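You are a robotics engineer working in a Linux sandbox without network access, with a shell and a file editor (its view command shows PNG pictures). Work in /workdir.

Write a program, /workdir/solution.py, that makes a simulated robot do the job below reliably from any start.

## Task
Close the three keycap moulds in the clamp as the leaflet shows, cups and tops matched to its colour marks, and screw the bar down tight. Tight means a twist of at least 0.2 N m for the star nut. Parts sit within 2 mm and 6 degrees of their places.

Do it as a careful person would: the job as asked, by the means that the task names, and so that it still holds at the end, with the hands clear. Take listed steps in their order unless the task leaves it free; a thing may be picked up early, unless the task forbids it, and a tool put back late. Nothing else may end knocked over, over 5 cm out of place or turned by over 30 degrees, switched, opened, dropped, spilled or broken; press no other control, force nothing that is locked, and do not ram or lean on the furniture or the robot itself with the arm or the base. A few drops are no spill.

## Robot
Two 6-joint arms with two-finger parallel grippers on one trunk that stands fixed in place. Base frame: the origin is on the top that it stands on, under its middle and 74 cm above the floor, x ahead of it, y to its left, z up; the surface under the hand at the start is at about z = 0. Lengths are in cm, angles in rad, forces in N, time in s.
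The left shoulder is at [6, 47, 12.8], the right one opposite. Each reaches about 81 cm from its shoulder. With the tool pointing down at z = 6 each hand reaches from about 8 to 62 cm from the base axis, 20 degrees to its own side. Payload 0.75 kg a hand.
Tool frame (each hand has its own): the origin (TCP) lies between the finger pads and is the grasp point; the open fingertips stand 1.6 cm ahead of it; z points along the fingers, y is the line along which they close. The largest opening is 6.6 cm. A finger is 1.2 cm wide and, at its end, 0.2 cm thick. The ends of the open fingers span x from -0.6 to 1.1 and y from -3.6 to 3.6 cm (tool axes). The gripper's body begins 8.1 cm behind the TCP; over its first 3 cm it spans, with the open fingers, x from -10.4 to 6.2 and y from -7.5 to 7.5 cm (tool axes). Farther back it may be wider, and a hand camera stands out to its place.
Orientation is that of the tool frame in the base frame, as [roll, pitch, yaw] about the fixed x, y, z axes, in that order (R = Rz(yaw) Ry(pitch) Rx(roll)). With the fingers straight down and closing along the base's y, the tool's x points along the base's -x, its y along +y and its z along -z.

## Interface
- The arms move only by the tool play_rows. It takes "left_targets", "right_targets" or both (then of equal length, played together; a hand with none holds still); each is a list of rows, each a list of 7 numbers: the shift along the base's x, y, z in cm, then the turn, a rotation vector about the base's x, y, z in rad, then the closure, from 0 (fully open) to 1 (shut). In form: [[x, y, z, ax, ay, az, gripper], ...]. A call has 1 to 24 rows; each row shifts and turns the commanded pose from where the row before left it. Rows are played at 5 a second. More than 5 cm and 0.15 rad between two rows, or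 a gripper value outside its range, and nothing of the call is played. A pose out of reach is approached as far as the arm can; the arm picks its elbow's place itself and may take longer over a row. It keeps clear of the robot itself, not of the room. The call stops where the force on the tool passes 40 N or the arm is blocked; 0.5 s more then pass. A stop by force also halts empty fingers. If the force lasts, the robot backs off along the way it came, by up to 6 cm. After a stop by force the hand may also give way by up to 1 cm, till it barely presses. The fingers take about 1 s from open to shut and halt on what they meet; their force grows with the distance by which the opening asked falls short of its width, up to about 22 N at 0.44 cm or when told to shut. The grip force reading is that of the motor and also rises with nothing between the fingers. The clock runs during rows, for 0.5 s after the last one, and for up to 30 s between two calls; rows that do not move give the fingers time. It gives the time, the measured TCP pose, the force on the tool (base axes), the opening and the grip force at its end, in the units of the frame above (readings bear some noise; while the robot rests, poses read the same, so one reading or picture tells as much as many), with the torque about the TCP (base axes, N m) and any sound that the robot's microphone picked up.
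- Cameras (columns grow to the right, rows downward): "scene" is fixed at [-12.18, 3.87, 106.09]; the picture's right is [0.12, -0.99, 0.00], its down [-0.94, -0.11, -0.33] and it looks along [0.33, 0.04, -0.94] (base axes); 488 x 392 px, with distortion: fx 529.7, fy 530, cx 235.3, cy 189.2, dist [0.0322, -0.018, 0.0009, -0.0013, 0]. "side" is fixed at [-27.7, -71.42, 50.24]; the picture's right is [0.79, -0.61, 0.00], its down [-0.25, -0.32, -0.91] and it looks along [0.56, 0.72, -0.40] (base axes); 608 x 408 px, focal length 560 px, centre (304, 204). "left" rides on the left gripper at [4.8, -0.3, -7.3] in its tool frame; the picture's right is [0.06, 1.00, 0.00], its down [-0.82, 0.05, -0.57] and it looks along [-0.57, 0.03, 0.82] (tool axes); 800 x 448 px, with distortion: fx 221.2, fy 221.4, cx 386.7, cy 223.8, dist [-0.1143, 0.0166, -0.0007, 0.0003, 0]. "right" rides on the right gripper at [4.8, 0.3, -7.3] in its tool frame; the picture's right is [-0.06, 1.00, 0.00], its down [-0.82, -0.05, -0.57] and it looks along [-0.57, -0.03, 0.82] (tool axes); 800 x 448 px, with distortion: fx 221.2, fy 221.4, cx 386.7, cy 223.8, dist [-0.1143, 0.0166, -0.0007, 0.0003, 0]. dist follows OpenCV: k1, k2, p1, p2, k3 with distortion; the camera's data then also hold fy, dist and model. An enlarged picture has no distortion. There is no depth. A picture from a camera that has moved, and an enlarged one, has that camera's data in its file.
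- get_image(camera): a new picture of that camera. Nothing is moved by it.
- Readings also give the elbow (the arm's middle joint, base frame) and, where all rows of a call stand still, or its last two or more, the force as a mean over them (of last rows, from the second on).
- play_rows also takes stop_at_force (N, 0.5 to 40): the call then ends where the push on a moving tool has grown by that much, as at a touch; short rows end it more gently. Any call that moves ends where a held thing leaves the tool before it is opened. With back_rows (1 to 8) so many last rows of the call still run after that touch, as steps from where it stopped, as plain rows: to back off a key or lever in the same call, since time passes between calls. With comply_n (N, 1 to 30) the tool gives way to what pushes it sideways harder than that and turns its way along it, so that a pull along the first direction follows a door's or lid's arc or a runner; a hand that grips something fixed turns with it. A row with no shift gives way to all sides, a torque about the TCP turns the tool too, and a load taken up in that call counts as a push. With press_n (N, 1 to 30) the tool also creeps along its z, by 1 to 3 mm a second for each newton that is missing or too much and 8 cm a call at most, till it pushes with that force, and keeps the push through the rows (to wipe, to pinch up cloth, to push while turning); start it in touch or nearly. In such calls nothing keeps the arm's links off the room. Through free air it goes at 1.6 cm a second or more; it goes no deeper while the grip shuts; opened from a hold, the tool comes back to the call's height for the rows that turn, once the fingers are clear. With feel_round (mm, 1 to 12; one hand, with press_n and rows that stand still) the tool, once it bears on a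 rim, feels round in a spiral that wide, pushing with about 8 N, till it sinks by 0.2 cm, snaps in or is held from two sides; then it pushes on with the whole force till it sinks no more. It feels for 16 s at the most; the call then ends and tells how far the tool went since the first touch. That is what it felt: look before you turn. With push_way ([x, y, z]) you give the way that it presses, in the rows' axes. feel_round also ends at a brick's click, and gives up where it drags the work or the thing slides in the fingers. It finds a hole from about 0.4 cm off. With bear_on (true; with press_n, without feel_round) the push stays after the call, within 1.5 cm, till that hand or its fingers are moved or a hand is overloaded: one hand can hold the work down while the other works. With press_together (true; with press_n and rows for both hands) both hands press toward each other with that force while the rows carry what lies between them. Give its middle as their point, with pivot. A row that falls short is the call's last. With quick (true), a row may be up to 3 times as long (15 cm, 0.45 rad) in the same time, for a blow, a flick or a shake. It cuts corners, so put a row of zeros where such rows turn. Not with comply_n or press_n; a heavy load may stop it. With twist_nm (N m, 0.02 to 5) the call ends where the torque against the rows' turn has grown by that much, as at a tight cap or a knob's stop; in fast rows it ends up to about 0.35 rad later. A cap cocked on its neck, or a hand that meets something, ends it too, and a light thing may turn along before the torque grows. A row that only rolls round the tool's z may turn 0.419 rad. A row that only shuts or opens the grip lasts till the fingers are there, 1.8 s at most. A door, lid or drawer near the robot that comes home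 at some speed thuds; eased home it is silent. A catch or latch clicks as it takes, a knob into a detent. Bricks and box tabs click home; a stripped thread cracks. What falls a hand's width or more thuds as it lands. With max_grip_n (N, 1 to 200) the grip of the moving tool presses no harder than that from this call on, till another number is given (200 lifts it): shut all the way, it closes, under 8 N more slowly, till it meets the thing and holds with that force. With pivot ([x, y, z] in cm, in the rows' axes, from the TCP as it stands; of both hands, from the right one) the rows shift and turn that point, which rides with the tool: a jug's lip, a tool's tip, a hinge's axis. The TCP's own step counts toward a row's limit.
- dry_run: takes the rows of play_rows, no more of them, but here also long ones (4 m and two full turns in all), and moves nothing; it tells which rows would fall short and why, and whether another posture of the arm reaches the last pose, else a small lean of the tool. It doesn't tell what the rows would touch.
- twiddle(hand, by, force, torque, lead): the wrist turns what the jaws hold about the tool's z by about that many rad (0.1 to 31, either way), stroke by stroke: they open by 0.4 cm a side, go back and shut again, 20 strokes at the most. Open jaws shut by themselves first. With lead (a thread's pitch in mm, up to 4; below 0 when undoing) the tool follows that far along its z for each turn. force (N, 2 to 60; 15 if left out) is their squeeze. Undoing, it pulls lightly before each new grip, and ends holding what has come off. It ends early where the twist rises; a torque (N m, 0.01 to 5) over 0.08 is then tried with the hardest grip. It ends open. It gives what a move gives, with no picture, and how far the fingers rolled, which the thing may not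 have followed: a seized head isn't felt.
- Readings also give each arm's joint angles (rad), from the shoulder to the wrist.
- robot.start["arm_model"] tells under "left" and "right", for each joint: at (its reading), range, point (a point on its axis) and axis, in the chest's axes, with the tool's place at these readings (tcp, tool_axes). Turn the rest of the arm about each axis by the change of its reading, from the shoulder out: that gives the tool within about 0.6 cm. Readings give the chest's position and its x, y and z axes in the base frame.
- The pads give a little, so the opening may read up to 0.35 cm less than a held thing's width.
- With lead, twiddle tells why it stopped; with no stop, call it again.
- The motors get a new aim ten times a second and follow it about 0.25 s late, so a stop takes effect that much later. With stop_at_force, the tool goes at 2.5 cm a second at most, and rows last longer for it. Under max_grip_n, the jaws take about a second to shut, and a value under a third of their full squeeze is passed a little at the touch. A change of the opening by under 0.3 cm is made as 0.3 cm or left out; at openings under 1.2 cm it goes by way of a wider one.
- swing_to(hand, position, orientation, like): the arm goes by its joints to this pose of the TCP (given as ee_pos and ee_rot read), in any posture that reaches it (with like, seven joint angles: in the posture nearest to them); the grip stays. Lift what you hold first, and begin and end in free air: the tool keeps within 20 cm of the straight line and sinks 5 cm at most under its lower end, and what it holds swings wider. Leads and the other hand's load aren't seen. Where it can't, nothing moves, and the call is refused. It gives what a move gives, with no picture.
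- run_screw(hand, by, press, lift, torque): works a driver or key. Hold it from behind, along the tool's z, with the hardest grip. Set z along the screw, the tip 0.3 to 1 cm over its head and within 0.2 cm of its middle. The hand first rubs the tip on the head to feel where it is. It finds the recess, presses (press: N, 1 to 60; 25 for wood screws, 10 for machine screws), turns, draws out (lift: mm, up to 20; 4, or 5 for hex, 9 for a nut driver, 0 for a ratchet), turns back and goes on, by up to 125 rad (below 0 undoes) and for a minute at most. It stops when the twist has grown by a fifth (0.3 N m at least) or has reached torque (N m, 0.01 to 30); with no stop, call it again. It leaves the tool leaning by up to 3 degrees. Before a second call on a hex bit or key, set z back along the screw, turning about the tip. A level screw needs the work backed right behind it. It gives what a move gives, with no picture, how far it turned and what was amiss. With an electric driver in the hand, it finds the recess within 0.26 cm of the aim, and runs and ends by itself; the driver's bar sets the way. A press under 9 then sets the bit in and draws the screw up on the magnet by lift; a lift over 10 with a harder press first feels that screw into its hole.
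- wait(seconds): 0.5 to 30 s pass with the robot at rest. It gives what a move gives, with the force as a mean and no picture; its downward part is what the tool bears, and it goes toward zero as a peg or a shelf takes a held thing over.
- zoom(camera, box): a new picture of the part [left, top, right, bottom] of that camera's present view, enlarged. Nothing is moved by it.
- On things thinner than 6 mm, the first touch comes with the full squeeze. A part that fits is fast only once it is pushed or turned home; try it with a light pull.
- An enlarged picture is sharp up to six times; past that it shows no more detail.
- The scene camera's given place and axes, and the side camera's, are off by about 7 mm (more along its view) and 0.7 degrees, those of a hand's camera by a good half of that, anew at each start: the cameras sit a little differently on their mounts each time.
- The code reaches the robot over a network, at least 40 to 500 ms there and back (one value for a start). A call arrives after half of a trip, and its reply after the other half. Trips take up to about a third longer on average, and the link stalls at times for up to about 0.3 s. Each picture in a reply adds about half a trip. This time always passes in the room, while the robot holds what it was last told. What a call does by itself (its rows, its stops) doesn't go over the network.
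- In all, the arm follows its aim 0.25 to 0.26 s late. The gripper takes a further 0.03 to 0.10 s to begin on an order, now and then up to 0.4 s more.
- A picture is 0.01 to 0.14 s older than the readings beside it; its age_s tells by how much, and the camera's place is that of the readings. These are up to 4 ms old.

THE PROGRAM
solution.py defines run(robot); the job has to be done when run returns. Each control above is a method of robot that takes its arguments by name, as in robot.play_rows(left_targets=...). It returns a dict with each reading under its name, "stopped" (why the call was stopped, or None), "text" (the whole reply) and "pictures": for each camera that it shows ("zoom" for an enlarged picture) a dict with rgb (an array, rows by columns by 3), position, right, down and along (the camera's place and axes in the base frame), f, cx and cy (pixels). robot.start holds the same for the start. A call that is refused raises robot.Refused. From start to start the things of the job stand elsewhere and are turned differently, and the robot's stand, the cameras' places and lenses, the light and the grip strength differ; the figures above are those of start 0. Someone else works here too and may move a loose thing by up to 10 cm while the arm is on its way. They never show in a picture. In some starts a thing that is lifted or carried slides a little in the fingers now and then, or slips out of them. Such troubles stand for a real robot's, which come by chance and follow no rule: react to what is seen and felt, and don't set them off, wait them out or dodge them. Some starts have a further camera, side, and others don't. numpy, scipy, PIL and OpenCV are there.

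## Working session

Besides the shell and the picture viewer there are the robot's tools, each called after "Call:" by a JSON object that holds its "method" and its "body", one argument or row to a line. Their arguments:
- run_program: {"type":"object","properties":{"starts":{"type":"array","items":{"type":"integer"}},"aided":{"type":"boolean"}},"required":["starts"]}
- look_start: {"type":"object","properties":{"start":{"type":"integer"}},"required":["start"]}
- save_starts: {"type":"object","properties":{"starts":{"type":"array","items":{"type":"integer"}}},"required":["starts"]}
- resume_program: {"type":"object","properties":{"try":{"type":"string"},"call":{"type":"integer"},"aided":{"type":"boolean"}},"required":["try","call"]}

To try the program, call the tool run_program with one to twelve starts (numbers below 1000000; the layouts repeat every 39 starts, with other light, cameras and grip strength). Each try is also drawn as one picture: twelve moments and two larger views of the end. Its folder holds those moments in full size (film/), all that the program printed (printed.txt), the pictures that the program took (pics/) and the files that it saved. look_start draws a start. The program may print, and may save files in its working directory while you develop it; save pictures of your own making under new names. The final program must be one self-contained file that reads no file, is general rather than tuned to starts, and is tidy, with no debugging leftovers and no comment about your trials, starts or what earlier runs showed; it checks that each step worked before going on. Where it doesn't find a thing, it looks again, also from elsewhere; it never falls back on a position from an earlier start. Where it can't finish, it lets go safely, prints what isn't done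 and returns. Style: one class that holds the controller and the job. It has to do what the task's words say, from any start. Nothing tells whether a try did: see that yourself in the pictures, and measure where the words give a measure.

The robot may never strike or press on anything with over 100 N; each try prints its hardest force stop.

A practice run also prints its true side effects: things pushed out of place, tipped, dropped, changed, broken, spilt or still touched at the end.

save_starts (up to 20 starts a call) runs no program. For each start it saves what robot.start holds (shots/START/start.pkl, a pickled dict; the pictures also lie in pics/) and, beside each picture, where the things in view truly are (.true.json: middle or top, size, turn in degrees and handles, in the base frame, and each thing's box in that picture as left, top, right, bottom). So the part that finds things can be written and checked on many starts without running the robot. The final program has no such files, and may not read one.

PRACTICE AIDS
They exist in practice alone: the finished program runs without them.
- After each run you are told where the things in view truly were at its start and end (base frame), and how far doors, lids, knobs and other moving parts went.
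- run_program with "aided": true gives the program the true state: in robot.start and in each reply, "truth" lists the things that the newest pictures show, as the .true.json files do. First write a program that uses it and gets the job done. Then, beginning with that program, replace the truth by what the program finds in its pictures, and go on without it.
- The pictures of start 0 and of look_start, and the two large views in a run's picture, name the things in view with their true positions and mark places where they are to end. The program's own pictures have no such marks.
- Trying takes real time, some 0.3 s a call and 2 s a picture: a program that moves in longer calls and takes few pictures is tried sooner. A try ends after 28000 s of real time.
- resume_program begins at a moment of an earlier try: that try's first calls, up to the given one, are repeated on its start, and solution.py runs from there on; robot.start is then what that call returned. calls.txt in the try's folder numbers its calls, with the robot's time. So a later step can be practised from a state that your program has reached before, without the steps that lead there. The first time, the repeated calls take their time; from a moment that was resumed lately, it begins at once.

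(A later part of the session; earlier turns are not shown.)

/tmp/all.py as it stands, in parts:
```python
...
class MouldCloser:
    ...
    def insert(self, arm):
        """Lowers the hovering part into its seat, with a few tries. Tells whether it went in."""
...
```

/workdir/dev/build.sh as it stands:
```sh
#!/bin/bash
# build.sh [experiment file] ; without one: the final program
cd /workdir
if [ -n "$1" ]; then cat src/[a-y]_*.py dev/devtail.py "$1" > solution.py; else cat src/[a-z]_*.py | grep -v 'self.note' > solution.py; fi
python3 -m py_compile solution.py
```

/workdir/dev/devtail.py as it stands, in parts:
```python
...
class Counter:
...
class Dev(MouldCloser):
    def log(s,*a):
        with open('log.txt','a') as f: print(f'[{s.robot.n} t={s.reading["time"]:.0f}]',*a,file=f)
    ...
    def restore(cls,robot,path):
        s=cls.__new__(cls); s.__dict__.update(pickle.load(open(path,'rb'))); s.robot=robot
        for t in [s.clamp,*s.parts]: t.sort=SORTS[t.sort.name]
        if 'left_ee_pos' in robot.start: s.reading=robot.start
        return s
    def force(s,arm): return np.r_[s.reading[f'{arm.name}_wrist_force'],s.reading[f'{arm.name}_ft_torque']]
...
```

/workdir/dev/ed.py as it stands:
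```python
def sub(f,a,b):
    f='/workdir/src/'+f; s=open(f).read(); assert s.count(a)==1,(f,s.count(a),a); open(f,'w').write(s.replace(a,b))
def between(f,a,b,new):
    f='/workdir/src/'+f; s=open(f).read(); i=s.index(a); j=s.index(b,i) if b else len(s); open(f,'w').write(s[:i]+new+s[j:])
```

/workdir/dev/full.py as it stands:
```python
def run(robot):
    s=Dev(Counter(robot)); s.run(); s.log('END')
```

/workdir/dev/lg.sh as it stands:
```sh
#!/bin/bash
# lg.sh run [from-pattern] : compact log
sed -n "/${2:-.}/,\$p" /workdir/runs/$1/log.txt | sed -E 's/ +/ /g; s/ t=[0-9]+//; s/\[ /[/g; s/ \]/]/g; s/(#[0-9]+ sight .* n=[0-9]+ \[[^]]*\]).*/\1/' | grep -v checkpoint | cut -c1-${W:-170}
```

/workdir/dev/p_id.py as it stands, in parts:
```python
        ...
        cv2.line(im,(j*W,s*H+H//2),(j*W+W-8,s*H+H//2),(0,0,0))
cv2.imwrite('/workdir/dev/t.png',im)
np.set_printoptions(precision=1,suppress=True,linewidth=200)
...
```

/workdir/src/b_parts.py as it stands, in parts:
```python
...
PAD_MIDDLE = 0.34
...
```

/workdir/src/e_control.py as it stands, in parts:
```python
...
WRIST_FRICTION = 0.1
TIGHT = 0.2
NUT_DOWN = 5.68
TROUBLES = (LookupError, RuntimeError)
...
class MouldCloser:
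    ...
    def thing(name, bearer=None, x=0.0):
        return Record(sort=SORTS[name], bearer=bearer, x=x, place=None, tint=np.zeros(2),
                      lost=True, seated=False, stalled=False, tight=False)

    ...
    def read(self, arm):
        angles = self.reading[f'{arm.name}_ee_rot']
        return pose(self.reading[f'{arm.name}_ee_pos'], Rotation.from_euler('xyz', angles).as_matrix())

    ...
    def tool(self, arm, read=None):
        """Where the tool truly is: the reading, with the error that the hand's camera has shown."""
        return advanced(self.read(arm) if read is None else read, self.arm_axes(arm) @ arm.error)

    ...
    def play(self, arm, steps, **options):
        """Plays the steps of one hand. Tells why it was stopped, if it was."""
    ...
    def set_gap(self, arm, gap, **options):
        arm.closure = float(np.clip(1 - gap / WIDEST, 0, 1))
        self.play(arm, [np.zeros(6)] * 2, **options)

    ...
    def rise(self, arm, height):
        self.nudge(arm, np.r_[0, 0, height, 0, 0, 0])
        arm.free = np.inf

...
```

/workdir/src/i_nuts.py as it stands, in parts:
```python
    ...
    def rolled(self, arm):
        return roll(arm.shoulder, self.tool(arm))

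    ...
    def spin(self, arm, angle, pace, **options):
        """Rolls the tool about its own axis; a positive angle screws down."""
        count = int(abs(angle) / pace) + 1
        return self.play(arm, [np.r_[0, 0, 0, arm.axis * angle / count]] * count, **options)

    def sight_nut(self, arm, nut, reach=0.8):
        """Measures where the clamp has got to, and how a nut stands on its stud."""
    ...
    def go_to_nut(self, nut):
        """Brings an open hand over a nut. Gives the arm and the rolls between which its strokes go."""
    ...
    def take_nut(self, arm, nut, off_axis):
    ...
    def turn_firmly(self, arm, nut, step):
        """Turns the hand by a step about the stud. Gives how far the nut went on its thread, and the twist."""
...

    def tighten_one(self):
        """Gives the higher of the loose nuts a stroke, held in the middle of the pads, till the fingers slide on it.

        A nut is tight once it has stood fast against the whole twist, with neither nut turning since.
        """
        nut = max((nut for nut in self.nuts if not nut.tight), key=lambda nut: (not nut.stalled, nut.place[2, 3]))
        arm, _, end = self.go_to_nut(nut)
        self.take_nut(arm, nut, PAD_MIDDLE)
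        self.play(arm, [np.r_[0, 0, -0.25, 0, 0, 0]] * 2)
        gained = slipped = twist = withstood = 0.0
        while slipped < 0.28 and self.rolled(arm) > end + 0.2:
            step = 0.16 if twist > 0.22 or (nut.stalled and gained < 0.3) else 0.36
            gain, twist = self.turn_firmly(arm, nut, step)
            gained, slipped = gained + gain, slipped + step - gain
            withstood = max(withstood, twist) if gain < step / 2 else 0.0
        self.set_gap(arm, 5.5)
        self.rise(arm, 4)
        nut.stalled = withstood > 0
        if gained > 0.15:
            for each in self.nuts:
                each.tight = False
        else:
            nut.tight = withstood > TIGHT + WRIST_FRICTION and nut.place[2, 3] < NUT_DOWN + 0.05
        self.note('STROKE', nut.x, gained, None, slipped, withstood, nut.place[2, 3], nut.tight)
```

```bash
cd /workdir && R=$(ls runs | tail -1); echo $R; cat runs/$R/printed.txt; dev/lg.sh $R | awk '/sight clamp/{match($0,/q=[0-9.]+ n=[0-9]+/); c=substr($0,RSTART,RLENGTH); split($0,a,"[][]"); split(a[4],b," "); c=b[6]" "c; next} /nut nut/{split($0,a,"[][]"); split(a[4],b," "); match($0,/q=[0-9.]+/); n=b[3]" "substr($0,RSTART,RLENGTH); next} {print $0, "|", c, "|", n}' | sed -E 's/([0-9]\.[0-9]{3})[0-9]+/\1/g'
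```

```text
038_start2
The moulds are closed and both nuts are tight.
[838] SCREW right 2.6 -2.6 |  | 
[851] SCREW left 2.6 -2.6 | 89.67 q=0.82 n=409 | 5.65 q=0.81
[863] SCREW right 2.6 -2.6 | 89.36 q=0.76 n=185 | 5.63 q=0.82
[884] shut [0.1 -0.4 0.1 -0.3 0.5 0.2] 2.62 [2.1 5.7 0.4 0.03 0.07 -0.02] | 89.68 q=0.79 n=401 | 5.63 q=0.81
[887] firm 0.36 0.372 2.62 [1.4 4.6 -0.4 -0.22 0.06 0.09] 2.234 | 89.83 q=0.79 n=465 | 5.66 q=0.80
[889] firm 0.36 0.351 2.62 [0. 3.8 1.4 -0.43 0.22 0.1] 1.876 | 89.75 q=0.75 n=641 | 5.66 q=0.82
[891] firm 0.36 0.352 2.62 [-0.9 0.2 -0.3 0.03 -0.09 0.11] 1.524 | 89.69 q=0.78 n=756 | 5.76 q=0.85
[893] firm 0.36 0.363 2.62 [-0.3 3.1 -0.1 -0.25 0.09 0.2] 1.168 | 89.69 q=0.83 n=318 | 5.65 q=0.83
[895] firm 0.36 0.365 2.62 [-2. -1.6 1. 0.27 -0.21 0.11] 0.807 | 89.63 q=0.82 n=319 | 5.66 q=0.87
[897] firm 0.36 0.368 2.62 [-1.5 -1.9 0.3 0.25 -0.22 0.13] 0.446 | 89.76 q=0.79 n=276 | 5.66 q=0.84
[899] firm 0.36 0.356 2.62 [-0.4 1.9 -1. 0.07 -0.25 0.11] 0.090 | 89.66 q=0.82 n=307 | 5.63 q=0.87
[901] firm 0.36 0.354 2.62 [0.5 2.7 -1.4 -0.13 -0.25 0.14] -0.260 | 89.56 q=0.82 n=368 | 5.64 q=0.87
[903] firm 0.36 0.360 2.62 [1.3 4.3 0.5 -0.06 -0.27 0.12] -0.616 | 89.61 q=0.73 n=817 | 5.66 q=0.86
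[905] firm 0.36 0.361 2.62 [1.7 5.6 3.2 -0.39 -0.02 0.11] -0.974 | 89.59 q=0.81 n=519 | 5.56 q=0.83
[907] firm 0.36 0.370 2.62 [2. 3.5 2. -0.03 -0.04 0.06] -1.337 | 89.76 q=0.81 n=471 | 5.57 q=0.81
[909] firm 0.36 0.361 2.62 [-0.5 2.6 4. 0.03 -0.15 0.1] -1.697 | 89.69 q=0.81 n=407 | 5.57 q=0.80
[911] firm 0.36 0.358 2.62 [-1.1 1.2 2.1 0.18 -0.21 0.1] -2.060 | 89.86 q=0.85 n=338 | 5.58 q=0.82
[913] firm 0.36 0.368 2.62 [-0.1 1.7 1.5 0.14 0. 0.07] -2.426 | 89.99 q=0.86 n=215 | 5.63 q=0.82
[915] STROKE -10.2 5.065 -0.025 0.0 5.626 False | 89.99 q=0.86 n=215 | 5.63 q=0.82
[915] SCREW left 2.6 -2.6 | 89.99 q=0.86 n=215 | 5.63 q=0.82
[929] shut [-0.4 -0.4 -0.4 0.1 0.2 0.2] 2.62 [3.5 -5. -0.7 0. -0.19 0.] | 88.95 q=0.76 n=185 | 5.63 q=0.83
[932] firm 0.36 0.368 2.62 [3. -3.5 5.6 0.31 0.27 0.11] 2.237 | 88.79 q=0.75 n=238 | 5.63 q=0.84
[934] firm 0.36 0.361 2.62 [1.8 -1.9 0.1 0.27 0.33 0.09] 1.883 | 89. q=0.78 n=343 | 5.63 q=0.81
[936] firm 0.36 0.371 2.62 [-0.1 0.2 -0.4 0.31 0.15 0.11] 1.517 | 88.96 q=0.77 n=492 | 5.59 q=0.84
[938] firm 0.36 0.367 2.62 [0. 0.1 0. 0.22 0. 0.12] 1.152 | 88.93 q=0.78 n=487 | 5.58 q=0.81
[940] firm 0.36 0.368 2.62 [0.5 -2. 0. 0.05 0.04 0.1] 0.791 | 89.05 q=0.76 n=674 | 5.57 q=0.77
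[942] firm 0.36 0.359 2.62 [-0.8 -0.8 0. -0.29 -0.13 0.08] 0.437 | 89.13 q=0.77 n=351 | 5.51 q=0.79
[944] firm 0.36 0.366 2.62 [0.6 -0.1 -0.7 0.05 0.13 0.1] 0.081 | 89.4 q=0.76 n=286 | 5.54 q=0.78
[946] firm 0.36 0.361 2.62 [-0.5 0.4 0. -0.13 0.19 0.08] -0.275 | 89.2 q=0.76 n=270 | 5.6 q=0.82
[948] firm 0.36 0.358 2.62 [-0.1 -1.5 0.4 0.06 0.24 0.05] -0.637 | 89.28 q=0.75 n=289 | 5.6 q=0.81
[950] firm 0.36 0.356 2.62 [-0.1 -1.5 1. 0.09 0.25 0.07] -0.995 | 89.21 q=0.75 n=303 | 5.59 q=0.81
[952] firm 0.36 0.361 2.62 [-0.4 -1.8 6.4 0.01 0.21 0.13] -1.346 | 89.04 q=0.73 n=307 | 5.6 q=0.77
[954] firm 0.36 0.358 2.62 [0.7 -2.1 1.9 -0.01 0.15 0.13] -1.710 | 89.14 q=0.77 n=780 | 5.71 q=0.78
[956] firm 0.36 0.378 2.62 [0.3 -1.1 5.1 0.17 0.04 0.09] -2.074 | 89.12 q=0.69 n=493 | 5.6 q=0.82
[958] firm 0.36 0.350 2.62 [-0.7 -0.5 6.6 0.11 0.18 0.12] -2.429 | 89.18 q=0.74 n=530 | 5.54 q=0.81
[960] STROKE 10.2 5.088 -0.048 0.0 5.536 False | 89.18 q=0.74 n=530 | 5.54 q=0.81
[960] SCREW right 2.6 -2.6 | 89.18 q=0.74 n=530 | 5.54 q=0.81
[976] shut [0.7 0. 2.2 0.3 -0. 0.5] 2.69 [-1.5 -2.2 -0.6 0.13 0.09 0.06] | 89.53 q=0.77 n=418 | 5.57 q=0.83
[979] firm 0.36 0.358 2.69 [-4.4 -7. 11.4 -0.31 0.16 0.09] 2.221 | 89.67 q=0.79 n=456 | 5.61 q=0.84
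[981] firm 0.36 0.356 2.69 [-6.8 -8.5 8.3 0.24 -0.14 0.06] 1.859 | 89.69 q=0.78 n=658 | 5.57 q=0.84
[983] firm 0.36 0.366 2.69 [-5.1 -5.6 6. 0.18 0.03 0.07] 1.494 | 89.67 q=0.77 n=694 | 5.64 q=0.85
[985] firm 0.36 0.363 2.69 [-4.3 -6.1 6.7 0.11 0.18 0.07] 1.141 | 89.76 q=0.84 n=308 | 5.56 q=0.88
[987] firm 0.36 0.358 2.69 [-4.2 -4.9 5.3 -0.03 0.16 0.09] 0.788 | 89.76 q=0.82 n=300 | 5.55 q=0.88
[989] firm 0.36 0.357 2.69 [-3.1 -6.4 5.2 0.08 -0.06 0.14] 0.430 | 89.8 q=0.78 n=300 | 5.59 q=0.85
[991] firm 0.36 0.353 2.69 [-2.6 -5.5 6.2 -0.01 -0.15 0.09] 0.077 | 89.73 q=0.83 n=304 | 5.58 q=0.87
[993] firm 0.36 0.374 2.69 [-2.4 -3.9 10.8 0.03 0.19 0.12] -0.284 | 89.73 q=0.82 n=363 | 5.56 q=0.88
[995] firm 0.36 0.359 2.69 [-0.6 -1.4 10.3 0.02 0.24 0.11] -0.638 | 89.79 q=0.71 n=861 | 5.54 q=0.86
[997] firm 0.36 0.357 2.69 [-2.7 -3.1 11.2 0.14 0.17 0.15] -0.994 | 89.77 q=0.80 n=472 | 5.48 q=0.83
[999] firm 0.36 0.357 2.69 [-2.2 -5.5 11.2 0.26 0.12 0.16] -1.351 | 89.94 q=0.80 n=475 | 5.51 q=0.83
[1001] firm 0.36 0.358 2.69 [-0.7 -0.3 11.6 -0.34 0.22 0.18] -1.711 | 89.87 q=0.81 n=397 | 5.5 q=0.83
[1003] firm 0.36 0.361 2.69 [-1.4 -1.5 11.3 -0.2 0.23 0.14] -2.070 | 89.99 q=0.86 n=323 | 5.53 q=0.83
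[1005] firm 0.36 0.365 2.69 [-2.7 -3.7 9.3 0.2 -0.02 0.14] -2.434 | 90.04 q=0.87 n=211 | 5.55 q=0.83
[1007] STROKE -10.2 5.048 -0.008 0.0 5.552 False | 90.04 q=0.87 n=211 | 5.55 q=0.83
[1007] SCREW right 2.6 -2.6 | 90.04 q=0.87 n=211 | 5.55 q=0.83
[1022] shut [0.5 0.2 -0. -0.2 0.1 0.1] 2.65 [-3.1 -3.6 -0.1 0.05 -0.06 -0.1] | 89.54 q=0.79 n=415 | 5.49 q=0.83
[1025] firm 0.36 0.344 2.65 [-5.3 -7.3 8.2 0.16 -0.15 0.06] 2.237 | 89.7 q=0.79 n=459 | 5.51 q=0.82
[1027] firm 0.36 0.357 2.65 [-3.3 -3. 7.4 -0.48 0.12 0.05] 1.875 | 89.72 q=0.78 n=633 | 5.49 q=0.85
[1029] firm 0.36 0.354 2.65 [-5.3 -5.4 8.1 -0.1 0.02 0.05] 1.515 | 89.73 q=0.78 n=757 | 5.55 q=0.87
[1031] firm 0.36 0.354 2.65 [-3.6 -5.3 6.5 0.05 -0.15 0.12] 1.160 | 89.75 q=0.83 n=311 | 5.46 q=0.84
[1033] firm 0.36 0.354 2.65 [-2.9 -5.8 7.8 -0.15 0.07 0.09] 0.806 | 89.8 q=0.83 n=310 | 5.47 q=0.88
[1035] firm 0.36 0.348 2.65 [-2.4 -2.8 4.9 -0.12 -0.14 0.15] 0.453 | 89.74 q=0.81 n=296 | 5.49 q=0.85
[1037] firm 0.36 0.352 2.65 [-2.5 -2.9 6.3 -0.16 0.03 0.11] 0.098 | 89.8 q=0.86 n=308 | 5.48 q=0.87
[1039] firm 0.36 0.361 2.62 [-3. -4.4 4.9 -0.06 -0.2 0.11] -0.260 | 89.8 q=0.82 n=349 | 5.5 q=0.86
[1041] firm 0.36 0.356 2.62 [-3.8 -4. 4.4 -0.02 -0.1 0.13] -0.618 | 89.78 q=0.72 n=838 | 5.5 q=0.82
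[1043] firm 0.36 0.368 2.62 [-3. -3.6 11.4 0.1 0.1 0.13] -0.980 | 89.84 q=0.81 n=493 | 5.46 q=0.80
[1045] firm 0.36 0.346 2.62 [-0.7 -2. 11.8 -0.32 0.21 0.12] -1.335 | 90. q=0.81 n=463 | 5.44 q=0.78
[1047] firm 0.36 0.348 2.62 [-1.3 -1.1 10.6 -0.37 0.22 0.18] -1.693 | 89.98 q=0.81 n=395 | 5.44 q=0.79
[1049] firm 0.36 0.364 2.62 [-3.4 -2.2 11.9 -0.38 0.26 0.21] -2.059 | 90.2 q=0.81 n=336 | 5.47 q=0.80
[1051] firm 0.36 0.349 2.62 [-1.5 -0.6 11.1 -0.32 0.28 0.11] -2.424 | 89.99 q=0.75 n=204 | 5.49 q=0.81
[1053] STROKE -10.2 4.960 0.079 0.0 5.490 False | 89.99 q=0.75 n=204 | 5.49 q=0.81
[1053] SCREW left 2.6 -2.6 | 89.99 q=0.75 n=204 | 5.49 q=0.81
[1070] shut [-0.3 -0. 1. 0. 0.5 -0.1] 2.69 [1.5 -1. 5.8 -0.03 -0.08 0.04] | 89.09 q=0.70 n=182 | 5.53 q=0.81
[1073] firm 0.36 0.365 2.69 [1.4 2.1 9.8 0.15 0.33 0.08] 2.246 | 89.28 q=0.71 n=235 | 5.51 q=0.86
[1075] firm 0.36 0.354 2.69 [1.1 1.3 9. 0.31 0.31 0.13] 1.886 | 89.17 q=0.76 n=376 | 5.58 q=0.85
[1077] firm 0.36 0.376 2.69 [-1.4 3.6 7.5 -0.12 -0.09 0.1] 1.515 | 89.2 q=0.76 n=495 | 5.53 q=0.84
[1079] firm 0.36 0.350 2.69 [1.4 0.2 4.9 0.24 0.06 0.08] 1.161 | 89.13 q=0.77 n=468 | 5.5 q=0.82
[1081] firm 0.36 0.359 2.69 [0.2 1.4 8.6 0.09 0.13 0.08] 0.804 | 89.13 q=0.76 n=668 | 5.48 q=0.79
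[1083] firm 0.36 0.361 2.69 [-1.2 3.9 7.1 -0.18 0.08 0.07] 0.442 | 89.21 q=0.81 n=376 | 5.44 q=0.82
[1085] firm 0.36 0.373 2.69 [-0.1 1.3 7. 0.12 0.13 0.09] 0.077 | 89.26 q=0.76 n=268 | 5.44 q=0.81
[1087] firm 0.36 0.358 2.69 [0.2 1.5 9.4 0.08 0.13 0.06] -0.282 | 89.37 q=0.80 n=260 | 5.51 q=0.77
[1089] firm 0.36 0.357 2.69 [-1.9 3.2 8.1 -0.03 0.17 0.07] -0.636 | 89.29 q=0.75 n=305 | 5.52 q=0.81
[1091] firm 0.36 0.360 2.69 [-0.4 1.9 9.1 0.01 0.23 0.13] -0.989 | 89.28 q=0.79 n=296 | 5.5 q=0.83
[1093] firm 0.36 0.358 2.69 [-0.4 0.6 12.3 -0.13 0.05 0.13] -1.351 | 89.19 q=0.74 n=302 | 5.49 q=0.81
[1095] firm 0.36 0.368 2.69 [1.3 -0.9 11.9 0.4 0.18 0.11] -1.715 | 89.21 q=0.78 n=796 | 5.49 q=0.79
[1097] firm 0.36 0.362 2.69 [1. -0.5 10.7 0.38 0.1 0.14] -2.069 | 89.26 q=0.75 n=487 | 5.45 q=0.80
[1099] firm 0.36 0.350 2.67 [0.9 0. 11.9 0.33 0.1 0.16] -2.428 | 89.23 q=0.77 n=545 | 5.4 q=0.79
[1101] STROKE 10.2 5.058 -0.018 0.0 5.402 False | 89.23 q=0.77 n=545 | 5.4 q=0.79
[1101] SCREW right 2.6 -2.6 | 89.23 q=0.77 n=545 | 5.4 q=0.79
[1119] shut [-0.5 -0.6 -0.5 0.1 0.2 0.1] 2.67 [0.7 5.1 0.5 -0.16 0.01 0.11] | 89.66 q=0.74 n=453 | 5.49 q=0.82
[1122] firm 0.36 0.356 2.67 [-0.7 1. -0.5 -0.25 -0.06 0.19] 2.234 | 89.81 q=0.71 n=468 | 5.43 q=0.81
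[1124] firm 0.36 0.016 2.62 [-1.4 0.5 2.7 -0.03 0.06 0.42] 1.871 | 89.77 q=0.72 n=664 | 5.54 q=0.80
[1126] STROKE -10.2 0.372 0.347 0.42 5.536 False | 89.77 q=0.72 n=664 | 5.54 q=0.80
[1126] SCREW left 2.6 -2.6 | 89.77 q=0.72 n=664 | 5.54 q=0.80
[1138] shut [-0.2 0.2 -1.4 0.3 0.3 0.3] 2.67 [3.3 -7. 0.3 0.11 -0.05 0.07] | 89.21 q=0.74 n=183 | 5.45 q=0.83
[1141] firm 0.36 0.115 2.65 [1.1 -1.9 1.7 -0.06 0.01 0.65] 2.247 | 89.13 q=0.76 n=239 | 5.52 q=0.84
[1143] firm 0.16 0.002 2.69 [0.2 0.6 0.1 0.13 0.16 0.46] 2.079 | 89.13 q=0.73 n=317 | 5.52 q=0.84
[1145] STROKE 10.2 0.118 0.401 0.65 5.523 True | 89.13 q=0.73 n=317 | 5.52 q=0.84
[1145] SCREW right 2.6 -2.6 | 89.13 q=0.73 n=317 | 5.52 q=0.84
[1164] shut [0.7 -0.4 1.2 0.4 -0.1 0.5] 2.69 [-0.4 0.7 0.7 -0.15 -0.09 0.02] | 89.73 q=0.76 n=421 | 5.45 q=0.83
[1167] firm 0.16 0.147 2.67 [-1.6 -0.9 7.8 -0.14 -0.02 0.15] 2.444 | 89.63 q=0.71 n=475 | 5.5 q=0.79
[1169] firm 0.16 0.172 2.67 [-1.4 0.5 10.2 -0.22 0.11 0.1] 2.271 | 89.77 q=0.74 n=459 | 5.48 q=0.80
[1171] firm 0.36 0.349 2.67 [-2.7 -2.6 7.2 0.01 0.18 0.05] 1.908 | 89.75 q=0.76 n=598 | 5.57 q=0.83
[1173] firm 0.36 0.358 2.67 [-3.5 -3.1 8. 0.32 0.01 0.1] 1.547 | 89.77 q=0.76 n=808 | 5.52 q=0.87
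[1175] firm 0.36 0.358 2.67 [-1.5 -2.6 8.9 0.12 -0.01 0.1] 1.193 | 89.9 q=0.83 n=311 | 5.47 q=0.85
[1177] firm 0.36 0.357 2.67 [-1.5 -1.9 7.3 0.07 0.05 0.14] 0.832 | 89.72 q=0.80 n=310 | 5.43 q=0.85
[1179] firm 0.36 0.356 2.67 [0.2 0.6 6.4 -0.12 0.23 0.16] 0.476 | 89.86 q=0.78 n=291 | 5.45 q=0.83
[1181] firm 0.36 0.358 2.67 [0.5 0.8 5.1 -0.02 0.18 0.14] 0.117 | 89.84 q=0.79 n=283 | 5.5 q=0.82
[1183] firm 0.36 0.355 2.67 [-0.3 -0.8 6.5 0.2 0.09 0.13] -0.240 | 89.77 q=0.80 n=345 | 5.52 q=0.85
[1185] firm 0.36 0.359 2.67 [0.5 1.1 8.7 0.2 0.06 0.11] -0.588 | 89.88 q=0.68 n=773 | 5.56 q=0.86
[1187] firm 0.36 0.248 2.65 [1.8 3.1 9.8 -0.07 0.1 0.29] -0.940 | 89.87 q=0.80 n=515 | 5.51 q=0.81
[1189] firm 0.16 -0.001 2.62 [3.4 2.8 9.2 -0.14 0.22 0.61] -1.077 | 89.89 q=0.82 n=458 | 5.43 q=0.81
[1191] STROKE -10.2 3.421 0.298 0.61 5.431 False | 89.89 q=0.82 n=458 | 5.43 q=0.81
[1191] SCREW left 2.6 -2.6 | 89.89 q=0.82 n=458 | 5.43 q=0.81
[1205] shut [0. -1. -1.4 -0. 0.1 0.1] 2.69 [1.2 -0.6 -1. -0.09 -0.14 0.03] | 89.33 q=0.78 n=181 | 5.46 q=0.83
[1208] firm 0.16 0.147 2.69 [3.3 -0.4 4. 0.27 0.26 0.07] 2.445 | 89.23 q=0.78 n=219 | 5.49 q=0.86
[1210] firm 0.16 0.136 2.69 [1.7 0.8 2.2 0.13 0.2 0.36] 2.299 | 89.2 q=0.74 n=234 | 5.52 q=0.85
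[1212] firm 0.16 0.055 2.67 [0.9 0.3 0.7 0.07 0.04 0.3] 2.138 | 89.07 q=0.76 n=299 | 5.49 q=0.83
[1214] firm 0.16 0.005 2.62 [1.4 -1.9 -0.6 0.14 0.07 0.43] 1.982 | 89.21 q=0.81 n=300 | 5.49 q=0.84
[1216] STROKE 10.2 0.345 0.294 0.43 5.487 False | 89.21 q=0.81 n=300 | 5.49 q=0.84
[1216] SCREW left 2.6 -2.6 | 89.21 q=0.81 n=300 | 5.49 q=0.84
[1230] shut [-0.2 0.3 -0.7 0. 0.4 0.3] 2.65 [3.9 -6.8 -0.5 0. 0.13 0.02] | 89.36 q=0.78 n=188 | 5.45 q=0.82
[1233] firm 0.16 0.139 2.62 [3.2 -2.7 0.5 0.04 0.27 0.18] 2.456 | 89.24 q=0.78 n=214 | 5.49 q=0.83
[1235] firm 0.16 0.136 2.62 [3.8 -5.4 2.3 0.12 0.29 0.11] 2.291 | 89.27 q=0.80 n=229 | 5.51 q=0.83
[1237] firm 0.16 0.085 2.62 [1.9 -3.6 1.8 0.12 -0.04 0.43] 2.141 | 89.18 q=0.77 n=293 | 5.48 q=0.82
[1239] firm 0.16 0.044 2.67 [3.3 -4.6 0.4 0.13 0.04 0.5] 1.981 | 89.24 q=0.79 n=301 | 5.46 q=0.81
[1241] firm 0.16 -0.008 2.69 [1.8 -1.2 -0.3 0.18 -0.02 0.42] 1.805 | 89.27 q=0.80 n=416 | 5.48 q=0.79
[1243] STROKE 10.2 0.397 0.402 0.5 5.476 False | 89.27 q=0.80 n=416 | 5.48 q=0.79
[1243] SCREW left 2.6 -2.6 | 89.27 q=0.80 n=416 | 5.48 q=0.79
[1253] shut [-0.2 -0.1 -0.2 0. 0.3 -0.1] 2.62 [3.7 -5.8 0. 0.08 -0.07 0.06] | 89.38 q=0.79 n=182 | 5.44 q=0.82
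[1256] firm 0.16 0.159 2.62 [1.1 0.3 1.7 0.16 0.18 0.27] 2.451 | 89.27 q=0.80 n=215 | 5.46 q=0.85
[1258] firm 0.16 0.072 2.65 [-1.8 2. 2.2 0.08 -0.05 0.53] 2.306 | 89.24 q=0.80 n=224 | 5.48 q=0.86
[1260] firm 0.16 0.075 2.69 [0.1 -0.1 -0.1 0.11 0.06 0.48] 2.143 | 89.25 q=0.77 n=295 | 5.46 q=0.84
[1262] firm 0.16 0.009 2.67 [-0.1 2.3 -0.9 0.06 0.02 0.36] 1.975 | 89.26 q=0.80 n=301 | 5.45 q=0.84
[1264] STROKE 10.2 0.317 0.322 0.53 5.448 False | 89.26 q=0.80 n=301 | 5.45 q=0.84
[1264] SCREW left 2.6 -2.6 | 89.26 q=0.80 n=301 | 5.45 q=0.84
[1276] shut [-0. -0.3 1.5 0.2 -0.1 -0.] 2.69 [1. -0.8 3.3 0. -0.01 0.09] | 89.31 q=0.80 n=192 | 5.43 q=0.79
[1279] firm 0.16 0.156 2.69 [-1.5 5.8 8.1 -0.22 -0.08 0.14] 2.432 | 89.28 q=0.77 n=221 | 5.45 q=0.85
[1281] firm 0.16 0.157 2.69 [-2. 5.8 9. -0.17 -0.08 0.09] 2.275 | 89.38 q=0.80 n=230 | 5.47 q=0.84
[1283] firm 0.36 0.141 2.65 [-2.4 5.7 6.6 -0.05 -0.08 0.31] 1.916 | 89.35 q=0.82 n=342 | 5.45 q=0.83
[1285] firm 0.16 -0.004 2.65 [-1.6 1.7 8.3 -0.01 0.07 0.61] 1.769 | 89.21 q=0.81 n=407 | 5.41 q=0.82
[1287] STROKE 10.2 0.451 0.388 0.61 5.408 False | 89.21 q=0.81 n=407 | 5.41 q=0.82
[1287] SCREW right 2.6 -2.6 | 89.21 q=0.81 n=407 | 5.41 q=0.82
[1302] shut [0.1 -0.2 2.8 0.5 0.1 -0.2] 2.65 [1. 2.6 4.6 -0.23 0.1 0.06] | 89.74 q=0.73 n=477 | 5.42 q=0.82
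[1305] firm 0.16 0.022 2.69 [0.3 -4.6 6.9 0.12 -0.03 0.48] 2.445 | 89.71 q=0.73 n=477 | 5.43 q=0.81
[1307] firm 0.16 -0.003 2.67 [0.3 -2.6 4.2 0.13 0.05 0.38] 2.278 | 89.67 q=0.72 n=448 | 5.41 q=0.79
[1309] STROKE -10.2 0.019 0.300 0.48 5.412 True | 89.67 q=0.72 n=448 | 5.41 q=0.79
[1309] SCREW left 2.6 -2.6 | 89.67 q=0.72 n=448 | 5.41 q=0.79
[1322] shut [-0.1 -0.2 -0.3 0.3 -0.1 -0.] 2.69 [2. -7.2 0.3 0.03 -0.16 0.04] | 89.17 q=0.75 n=202 | 5.42 q=0.82
[1325] firm 0.16 0.006 2.65 [1. -3.2 0.7 0.12 -0.13 0.24] 2.443 | 89.14 q=0.75 n=235 | 5.44 q=0.82
[1327] firm 0.16 -0.004 2.65 [-2.8 0.4 0. -0.13 -0.16 0.64] 2.298 | 89.13 q=0.79 n=232 | 5.47 q=0.83
[1329] STROKE 10.2 0.002 0.317 0.64 5.465 True | 89.13 q=0.79 n=232 | 5.47 q=0.83
```

```bash
cd /workdir && cat > dev/x21.py <<'E'
def run(robot):
    s=Dev.restore(Counter(robot),'/workdir/runs/038_start2/ck_screw1309.pkl'); s.robot.n=1309
    note=s.note; s.note=lambda *a: None; s.checkpoint=lambda *a: None
    for nut in s.nuts[::-1]:
        arm,_,end=s.go_to_nut(nut)
        s.spin(arm,2.6,0.4); s.sight_nut(arm,nut)
        s.take_nut(arm,nut,PAD_MIDDLE)
        s.log('UNDO',nut.x,s.force(arm))
        tot=0
        for step in [-0.04]*6+[-0.1]*4+[-0.25]*4:
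            g,t=s.turn_firmly(arm,nut,step); tot+=g
            s.log(f'{step} gain {g:.3f} tot {tot:.2f} tw {t} fz {s.force(arm)[2]}',s.reading['text'][-100:] if 'sound' in s.reading['text'] else '')
        sl=0
        for step in [0.25]*4+[0.1]*14:
            g,t=s.turn_firmly(arm,nut,step); tot+=g; sl+=step-g
            s.log(f'{step} gain {g:.3f} tot {tot:.2f} tw {t} fz {s.force(arm)[2]}',s.reading['text'][-100:] if 'sound' in s.reading['text'] else '')
            if sl>0.3: break
        s.set_gap(arm,5.5); s.rise(arm,4)
E
dev/build.sh dev/x21.py
```

```text
(no output)
```

Call:
{"method": "resume_program", "body": {
  "try": "038_start2",
  "call": 1309
}}

```text
start 2: the program ran to its end; ended at 2170 s after 100 calls; force stops 0; side effects: none; picture: runs/039_start2/film.png
truly, at the start (base frame, cm): mould clamp middle [25.0, 0.0, 3.5], turned -90.0 degrees; mould cup middle [16.7, 2.7, 1.4], turned 105.0 degrees; mould cup middle [26.9, 16.7, 1.4], turned -115.0 degrees; mould cup middle [34.5, 13.7, 1.4], turned 100.0 degrees; stem core middle [22.8, 33.4, 1.2], turned -81.0 degrees; stem core middle [28.3, -25.0, 1.2], turned -143.0 degrees; stem core middle [8.6, -12.5, 1.2], turned 39.0 degrees; mould top middle [17.4, -20.1, 0.8], turned -114.0 degrees; mould top middle [8.8, -3.4, 0.8], turned -171.0 degrees; mould top middle [17.6, 13.2, 0.8], turned 2.0 degrees; pressure bar middle [35.0, -7.0, 0.5], turned 88.0 degrees; star nut middle [31.7, 32.0, 0.7], turned 106.0 degrees; star nut middle [21.2, -26.9, 0.7], turned 98.0 degrees; mould leaflet middle [50.5, 15.6, 13.3], turned -84.0 degrees; volume knob middle [34.2, 45.1, 0.8], turned -90.0 degrees; pad keycap middle [29.4, 45.1, 0.6], turned -88.0 degrees
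truly, at the end (base frame, cm): mould clamp middle [24.2, -0.1, 3.5], turned -88.0 degrees; mould cup middle [24.2, -0.1, 2.2], turned 92.0 degrees; mould cup middle [24.4, -6.0, 2.2], turned 92.0 degrees; mould cup middle [24.0, 6.0, 2.2], turned 92.0 degrees; mould top middle [24.4, -6.1, 3.8], turned -88.0 degrees; mould top middle [24.1, 5.9, 3.8], turned 92.0 degrees; mould top middle [24.2, -0.1, 3.8], turned -88.0 degrees; pressure bar middle [24.2, -0.1, 5.1], turned 92.0 degrees; star nut middle [23.9, 10.1, 6.2], turned 94.0 degrees; star nut middle [24.5, -10.3, 6.2], turned -171.0 degrees; pad switch middle [24.6, 54.7, 0.8], turned -84.0 degrees; pad switch middle [19.8, 54.7, 0.8], turned -91.0 degrees; pad switch middle [24.6, 59.5, 0.8], turned -89.0 degrees; pad switch middle [19.8, 59.5, 0.8], turned -96.0 degrees; pad switch middle [24.6, 49.9, 0.8], turned -92.0 degrees; pad switch middle [19.8, 49.9, 0.8], turned -86.0 degrees
```

```bash
cd /workdir && R=$(ls runs | tail -1); echo $R; cat runs/$R/printed.txt; dev/lg.sh $R
```

```text
039_start2
[1326] UNDO 10.2 [2.1 -3.9 -0.6 0.1 0.11 0.14]
[1328] -0.04 gain 0.005 tot 0.00 tw -0.32 fz -0.1 
[1330] -0.04 gain -0.005 tot 0.00 tw -0.43 fz -0.2 
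[1332] -0.04 gain 0.003 tot 0.00 tw -0.42 fz 0.2 
[1334] -0.04 gain -0.008 tot -0.01 tw -0.38 fz -1.0 
[1336] -0.04 gain -0.005 tot -0.01 tw -0.29 fz 0.2 
[1338] -0.04 gain 0.007 tot -0.00 tw -0.25 fz 0.1 
[1340] -0.1 gain -0.002 tot -0.01 tw -0.47 fz 0.7 
[1342] -0.1 gain 0.003 tot -0.00 tw -0.61 fz 0.8 
[1344] -0.1 gain -0.009 tot -0.01 tw -0.52 fz -0.9 
[1346] -0.1 gain -0.006 tot -0.02 tw -0.38 fz 0.0 
[1348] -0.25 gain -0.008 tot -0.03 tw -0.43 fz 0.7 
[1350] -0.25 gain 0.002 tot -0.02 tw -0.28 fz 0.0 
[1352] -0.25 gain -0.002 tot -0.03 tw -0.01 fz 0.4 
[1354] -0.25 gain 0.002 tot -0.02 tw -0.04 fz 1.0 
[1356] 0.25 gain 0.002 tot -0.02 tw 0.04 fz -1.5 
[1358] 0.25 gain -0.003 tot -0.02 tw 0.05 fz 0.5 
[1375] UNDO -10.2 [-0.4 -4.3 -0.2 0.18 0.04 0.13]
[1377] -0.04 gain -0.004 tot -0.00 tw -0.14 fz -1.2 
[1379] -0.04 gain -0.002 tot -0.01 tw -0.28 fz -0.9 
[1381] -0.04 gain -0.004 tot -0.01 tw -0.34 fz -0.6 
[1383] -0.04 gain -0.007 tot -0.02 tw -0.43 fz 0.7 
[1385] -0.04 gain -0.004 tot -0.02 tw -0.45 fz 2.2 
[1387] -0.04 gain -0.037 tot -0.06 tw -0.12 fz 5.9 
[1389] -0.1 gain -0.108 tot -0.17 tw -0.1 fz 4.0 
[1391] -0.1 gain -0.104 tot -0.27 tw -0.13 fz 5.2 
[1393] -0.1 gain -0.107 tot -0.38 tw -0.11 fz 2.8 
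[1395] -0.1 gain -0.096 tot -0.47 tw -0.14 fz 5.1 
[1397] -0.25 gain -0.250 tot -0.72 tw -0.13 fz 5.2 
[1399] -0.25 gain -0.252 tot -0.98 tw -0.12 fz 7.9 
[1401] -0.25 gain -0.257 tot -1.23 tw -0.12 fz 5.5 
[1403] -0.25 gain -0.260 tot -1.49 tw -0.11 fz 6.1 
[1405] 0.25 gain 0.158 tot -1.33 tw 0.36 fz -0.2 
[1407] 0.25 gain 0.003 tot -1.33 tw 0.21 fz 0.9 
```

```bash
cd /workdir && cat > dev/x22.py <<'E'
def run(robot):
    s=Dev.restore(Counter(robot),'/workdir/runs/038_start2/ck_screw1216.pkl'); s.robot.n=1216
    note=s.note; s.note=lambda *a: None; s.checkpoint=lambda *a: None
    nut=s.nuts[1]
    def steps(arm,L):
        tot=sl=0
        for step in L:
            g,t=s.turn_firmly(arm,nut,step); tot+=g; sl+=abs(step-g)
            s.log(f'{step} gain {g:.3f} tot {tot:.2f} tw {t} fz {s.force(arm)[2]} z {s.tool(arm)[2,3]:.3f} {s.read(arm)[2,3]:.2f} nut {nut.place[2,3]:.2f}',s.reading['text'][-100:] if 'sound' in s.reading['text'] else '')
            if sl>0.25: break
    for press,L in ((0,[-0.03]*3+[0.05]*10),(0,[0.05]*10),(0.5,[0.05]*14),(1.2,[0.08]*20),(0,[-0.03]*3+[0.05]*10)):
        arm,_,end=s.go_to_nut(nut)
        s.take_nut(arm,nut,PAD_MIDDLE)
        if press: s.play(arm, [np.r_[0, 0, -press/2, 0, 0, 0]] * 2)
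        s.log('GRIP',press,s.force(arm))
        steps(arm,L)
        s.set_gap(arm,5.5); s.rise(arm,4)
E
dev/build.sh dev/x22.py
```

```text
(no output)
```

Call:
{"method": "resume_program", "body": {
  "try": "038_start2",
  "call": 1216
}}

```text
start 2: the program ran to its end; ended at 2097 s after 166 calls; force stops 0; side effects: none; picture: runs/040_start2/film.png
truly, at the start (base frame, cm): mould clamp middle [25.0, 0.0, 3.5], turned -90.0 degrees; mould cup middle [16.7, 2.7, 1.4], turned 105.0 degrees; mould cup middle [26.9, 16.7, 1.4], turned -115.0 degrees; mould cup middle [34.5, 13.7, 1.4], turned 100.0 degrees; stem core middle [22.8, 33.4, 1.2], turned -81.0 degrees; stem core middle [28.3, -25.0, 1.2], turned -143.0 degrees; stem core middle [8.6, -12.5, 1.2], turned 39.0 degrees; mould top middle [17.4, -20.1, 0.8], turned -114.0 degrees; mould top middle [8.8, -3.4, 0.8], turned -171.0 degrees; mould top middle [17.6, 13.2, 0.8], turned 2.0 degrees; pressure bar middle [35.0, -7.0, 0.5], turned 88.0 degrees; star nut middle [31.7, 32.0, 0.7], turned 106.0 degrees; star nut middle [21.2, -26.9, 0.7], turned 98.0 degrees; mould leaflet middle [50.5, 15.6, 13.3], turned -84.0 degrees; volume knob middle [34.2, 45.1, 0.8], turned -90.0 degrees; pad keycap middle [29.4, 45.1, 0.6], turned -88.0 degrees
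truly, at the end (base frame, cm): mould clamp middle [24.7, -0.1, 3.5], turned -91.0 degrees; mould cup middle [24.7, -0.1, 2.2], turned 89.0 degrees; mould cup middle [24.6, -6.1, 2.2], turned 89.0 degrees; mould cup middle [24.9, 5.9, 2.2], turned 89.0 degrees; mould top middle [24.6, -6.1, 3.8], turned -91.0 degrees; mould top middle [24.9, 5.9, 3.8], turned 89.0 degrees; mould top middle [24.7, -0.1, 3.8], turned -91.0 degrees; pressure bar middle [24.8, -0.2, 5.1], turned 89.0 degrees; star nut middle [24.9, 10.1, 6.2], turned 89.0 degrees; star nut middle [24.5, -10.3, 6.2], turned 110.0 degrees; mould leaflet middle [50.5, 15.6, 13.3], turned -84.0 degrees; pad keycap middle [29.4, 45.1, 0.6], turned -88.0 degrees; pad switch middle [19.8, 45.1, 0.8], turned -94.0 degrees; volume knob middle [34.2, 45.1, 0.8], turned -90.0 degrees; pad switch middle [24.6, 49.9, 0.8], turned -92.0 degrees; pad keycap middle [29.4, 49.9, 0.6], turned -95.0 degrees
```

```bash
cd /workdir && R=$(ls runs | tail -1); echo $R; cat runs/$R/printed.txt; dev/lg.sh $R
```

```text
040_start2
[1231] GRIP 0 [0.1 -0.8 1.7 -0.01 -0.23 0.08]
[1233] -0.03 gain -0.018 tot -0.02 tw -0.36 fz 1.9 z 7.432 7.27 nut 5.47 
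[1235] -0.03 gain -0.035 tot -0.05 tw -0.17 fz 2.3 z 7.447 7.27 nut 5.46 
[1237] -0.03 gain -0.036 tot -0.09 tw -0.14 fz 5.6 z 7.410 7.26 nut 5.46 
[1239] 0.05 gain 0.035 tot -0.05 tw 0.13 fz 4.4 z 7.396 7.26 nut 5.46 
[1241] 0.05 gain 0.042 tot -0.01 tw 0.24 fz 2.5 z 7.426 7.26 nut 5.47 
[1243] 0.05 gain 0.048 tot 0.04 tw 0.31 fz 2.6 z 7.456 7.26 nut 5.49 
[1245] 0.05 gain 0.037 tot 0.07 tw 0.16 fz 3.7 z 7.450 7.26 nut 5.49 
[1247] 0.05 gain 0.058 tot 0.13 tw 0.14 fz 3.8 z 7.441 7.28 nut 5.51 
[1249] 0.05 gain 0.046 tot 0.18 tw 0.13 fz 4.1 z 7.477 7.28 nut 5.51 
[1251] 0.05 gain 0.046 tot 0.22 tw 0.21 fz 1.9 z 7.433 7.26 nut 5.52 
[1253] 0.05 gain 0.035 tot 0.26 tw 0.16 fz 2.1 z 7.422 7.25 nut 5.52 
[1255] 0.05 gain 0.050 tot 0.31 tw 0.19 fz 2.3 z 7.408 7.25 nut 5.50 
[1257] 0.05 gain 0.049 tot 0.36 tw 0.11 fz 3.9 z 7.388 7.25 nut 5.47 
[1270] GRIP 0 [2.8 -4.7 0.2 0.02 -0.35 0.09]
[1272] 0.05 gain 0.001 tot 0.00 tw 0.56 fz 0.4 z 7.624 7.47 nut 5.46 
[1274] 0.05 gain 0.000 tot 0.00 tw 0.51 fz -0.2 z 7.625 7.47 nut 5.46 
[1276] 0.05 gain -0.000 tot 0.00 tw 0.46 fz -0.1 z 7.604 7.44 nut 5.45 
[1278] 0.05 gain 0.001 tot 0.00 tw 0.41 fz 0.1 z 7.580 7.44 nut 5.47 
[1280] 0.05 gain 0.001 tot 0.00 tw 0.37 fz -0.2 z 7.594 7.44 nut 5.47 
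[1282] 0.05 gain 0.000 tot 0.00 tw 0.27 fz -5.5 z 7.590 7.47 nut 5.46 
[1299] GRIP 0.5 [-2.6 2.2 0.7 0.09 0.07 -0.03]
[1301] 0.05 gain 0.003 tot 0.00 tw 0.5 fz 0.5 z 7.539 7.39 nut 5.46 
[1303] 0.05 gain -0.001 tot 0.00 tw 0.42 fz -0.5 z 7.533 7.40 nut 5.46 
[1305] 0.05 gain 0.000 tot 0.00 tw 0.35 fz 2.3 z 7.554 7.40 nut 5.45 
[1307] 0.05 gain 0.003 tot 0.01 tw 0.42 fz 0.4 z 7.553 7.41 nut 5.46 
[1309] 0.05 gain -0.005 tot 0.00 tw 0.43 fz -0.3 z 7.565 7.41 nut 5.47 
[1311] 0.05 gain 0.003 tot 0.00 tw 0.37 fz 0.5 z 7.541 7.41 nut 5.47 
[1328] GRIP 1.2 [0.1 1.1 11.1 0.18 0.11 0.02]
[1330] 0.08 gain 0.082 tot 0.08 tw 0.11 fz 9.6 z 7.579 7.41 nut 5.46 
[1332] 0.08 gain 0.084 tot 0.17 tw 0.14 fz 8.8 z 7.563 7.39 nut 5.46 
[1334] 0.08 gain 0.085 tot 0.25 tw 0.15 fz 3.8 z 7.560 7.38 nut 5.48 
[1336] 0.08 gain 0.083 tot 0.33 tw 0.1 fz 5.8 z 7.558 7.40 nut 5.48 
[1338] 0.08 gain 0.083 tot 0.42 tw 0.18 fz 5.8 z 7.540 7.39 nut 5.48 
[1340] 0.08 gain 0.085 tot 0.50 tw 0.12 fz 5.4 z 7.550 7.39 nut 5.48 
[1342] 0.08 gain 0.092 tot 0.59 tw 0.14 fz 5.4 z 7.547 7.39 nut 5.47 
[1344] 0.08 gain 0.082 tot 0.68 tw 0.18 fz 4.9 z 7.540 7.38 nut 5.46 
[1346] 0.08 gain 0.072 tot 0.75 tw 0.16 fz 4.9 z 7.517 7.36 nut 5.45 
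[1348] 0.08 gain 0.069 tot 0.82 tw 0.57 fz 4.7 z 7.512 7.36 nut 5.43 
[1350] 0.08 gain -0.014 tot 0.80 tw 0.58 fz 4.6 z 7.487 7.34 nut 5.41 
[1352] 0.08 gain 0.005 tot 0.81 tw 0.47 fz 5.0 z 7.440 7.30 nut 5.40 
[1354] 0.08 gain 0.011 tot 0.82 tw 0.45 fz 6.0 z 7.446 7.29 nut 5.42 
[1366] GRIP 0 [2.4 -4.4 0.3 -0.04 -0.23 -0.01]
[1368] -0.03 gain -0.003 tot -0.00 tw -0.36 fz -0.5 z 7.639 7.49 nut 5.45 
[1370] -0.03 gain -0.001 tot -0.00 tw -0.48 fz -0.2 z 7.652 7.50 nut 5.45 
[1372] -0.03 gain -0.006 tot -0.01 tw -0.39 fz 0.4 z 7.637 7.50 nut 5.45 
[1374] 0.05 gain 0.002 tot -0.01 tw 0.4 fz 0.4 z 7.664 7.50 nut 5.44 
[1376] 0.05 gain 0.003 tot -0.00 tw 0.35 fz -1.6 z 7.659 7.50 nut 5.45 
[1378] 0.05 gain -0.003 tot -0.01 tw 0.3 fz -0.1 z 7.660 7.50 nut 5.46 
[1380] 0.05 gain -0.000 tot -0.01 tw 0.27 fz 0.1 z 7.644 7.50 nut 5.45 
```

```bash
cd /workdir && cat > /tmp/e.py <<'E'
import sys; sys.path.insert(0,'/workdir/dev')
from ed import *
between('i_nuts.py','    def tighten_one(self):',None,'''    def tighten_one(self):
        """Gives the higher of the loose nuts a stroke, held in the middle of the pads, till the fingers slide on it.

        A nut is driven home with a push on it, and then tried without. It is tight once it has stood fast against
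        the whole twist, with neither nut turning since.
        """
        nut = max((nut for nut in self.nuts if not nut.tight), key=lambda nut: (not nut.home, nut.place[2, 3]))
        arm, _, end = self.go_to_nut(nut)
        self.take_nut(arm, nut, PAD_MIDDLE)
        if not nut.home:
            self.play(arm, [np.r_[0, 0, -0.4, 0, 0, 0]] * 2)
        gained = slipped = twist = withstood = 0.0
        while slipped < 0.26 and self.rolled(arm) > end + 0.2:
            step = 0.1 if nut.home and gained < 0.3 else 0.16 if twist > 0.22 else 0.36
            gain, twist = self.turn_firmly(arm, nut, step)
            gained, slipped = gained + gain, slipped + step - gain
            withstood = max(withstood, twist) if gain < step / 2 else 0.0
        self.set_gap(arm, 5.5)
        self.rise(arm, 4)
        if gained > 0.1:
            nut.home = withstood > 0 and not nut.home
            for each in self.nuts:
                each.tight = False
        else:
            nut.home = nut.tight = withstood > TIGHT + WRIST_FRICTION and nut.place[2, 3] < NUT_DOWN + 0.08
        self.note('STROKE', nut.x, gained, None, slipped, withstood, nut.place[2, 3], nut.home, nut.tight)
''')
sub('e_control.py','stalled=False','home=False')
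sub('e_control.py','NUT_DOWN = 5.68','NUT_DOWN = 5.64')
E
python3 /tmp/e.py; dev/build.sh dev/full.py
```

```text
(no output)
```

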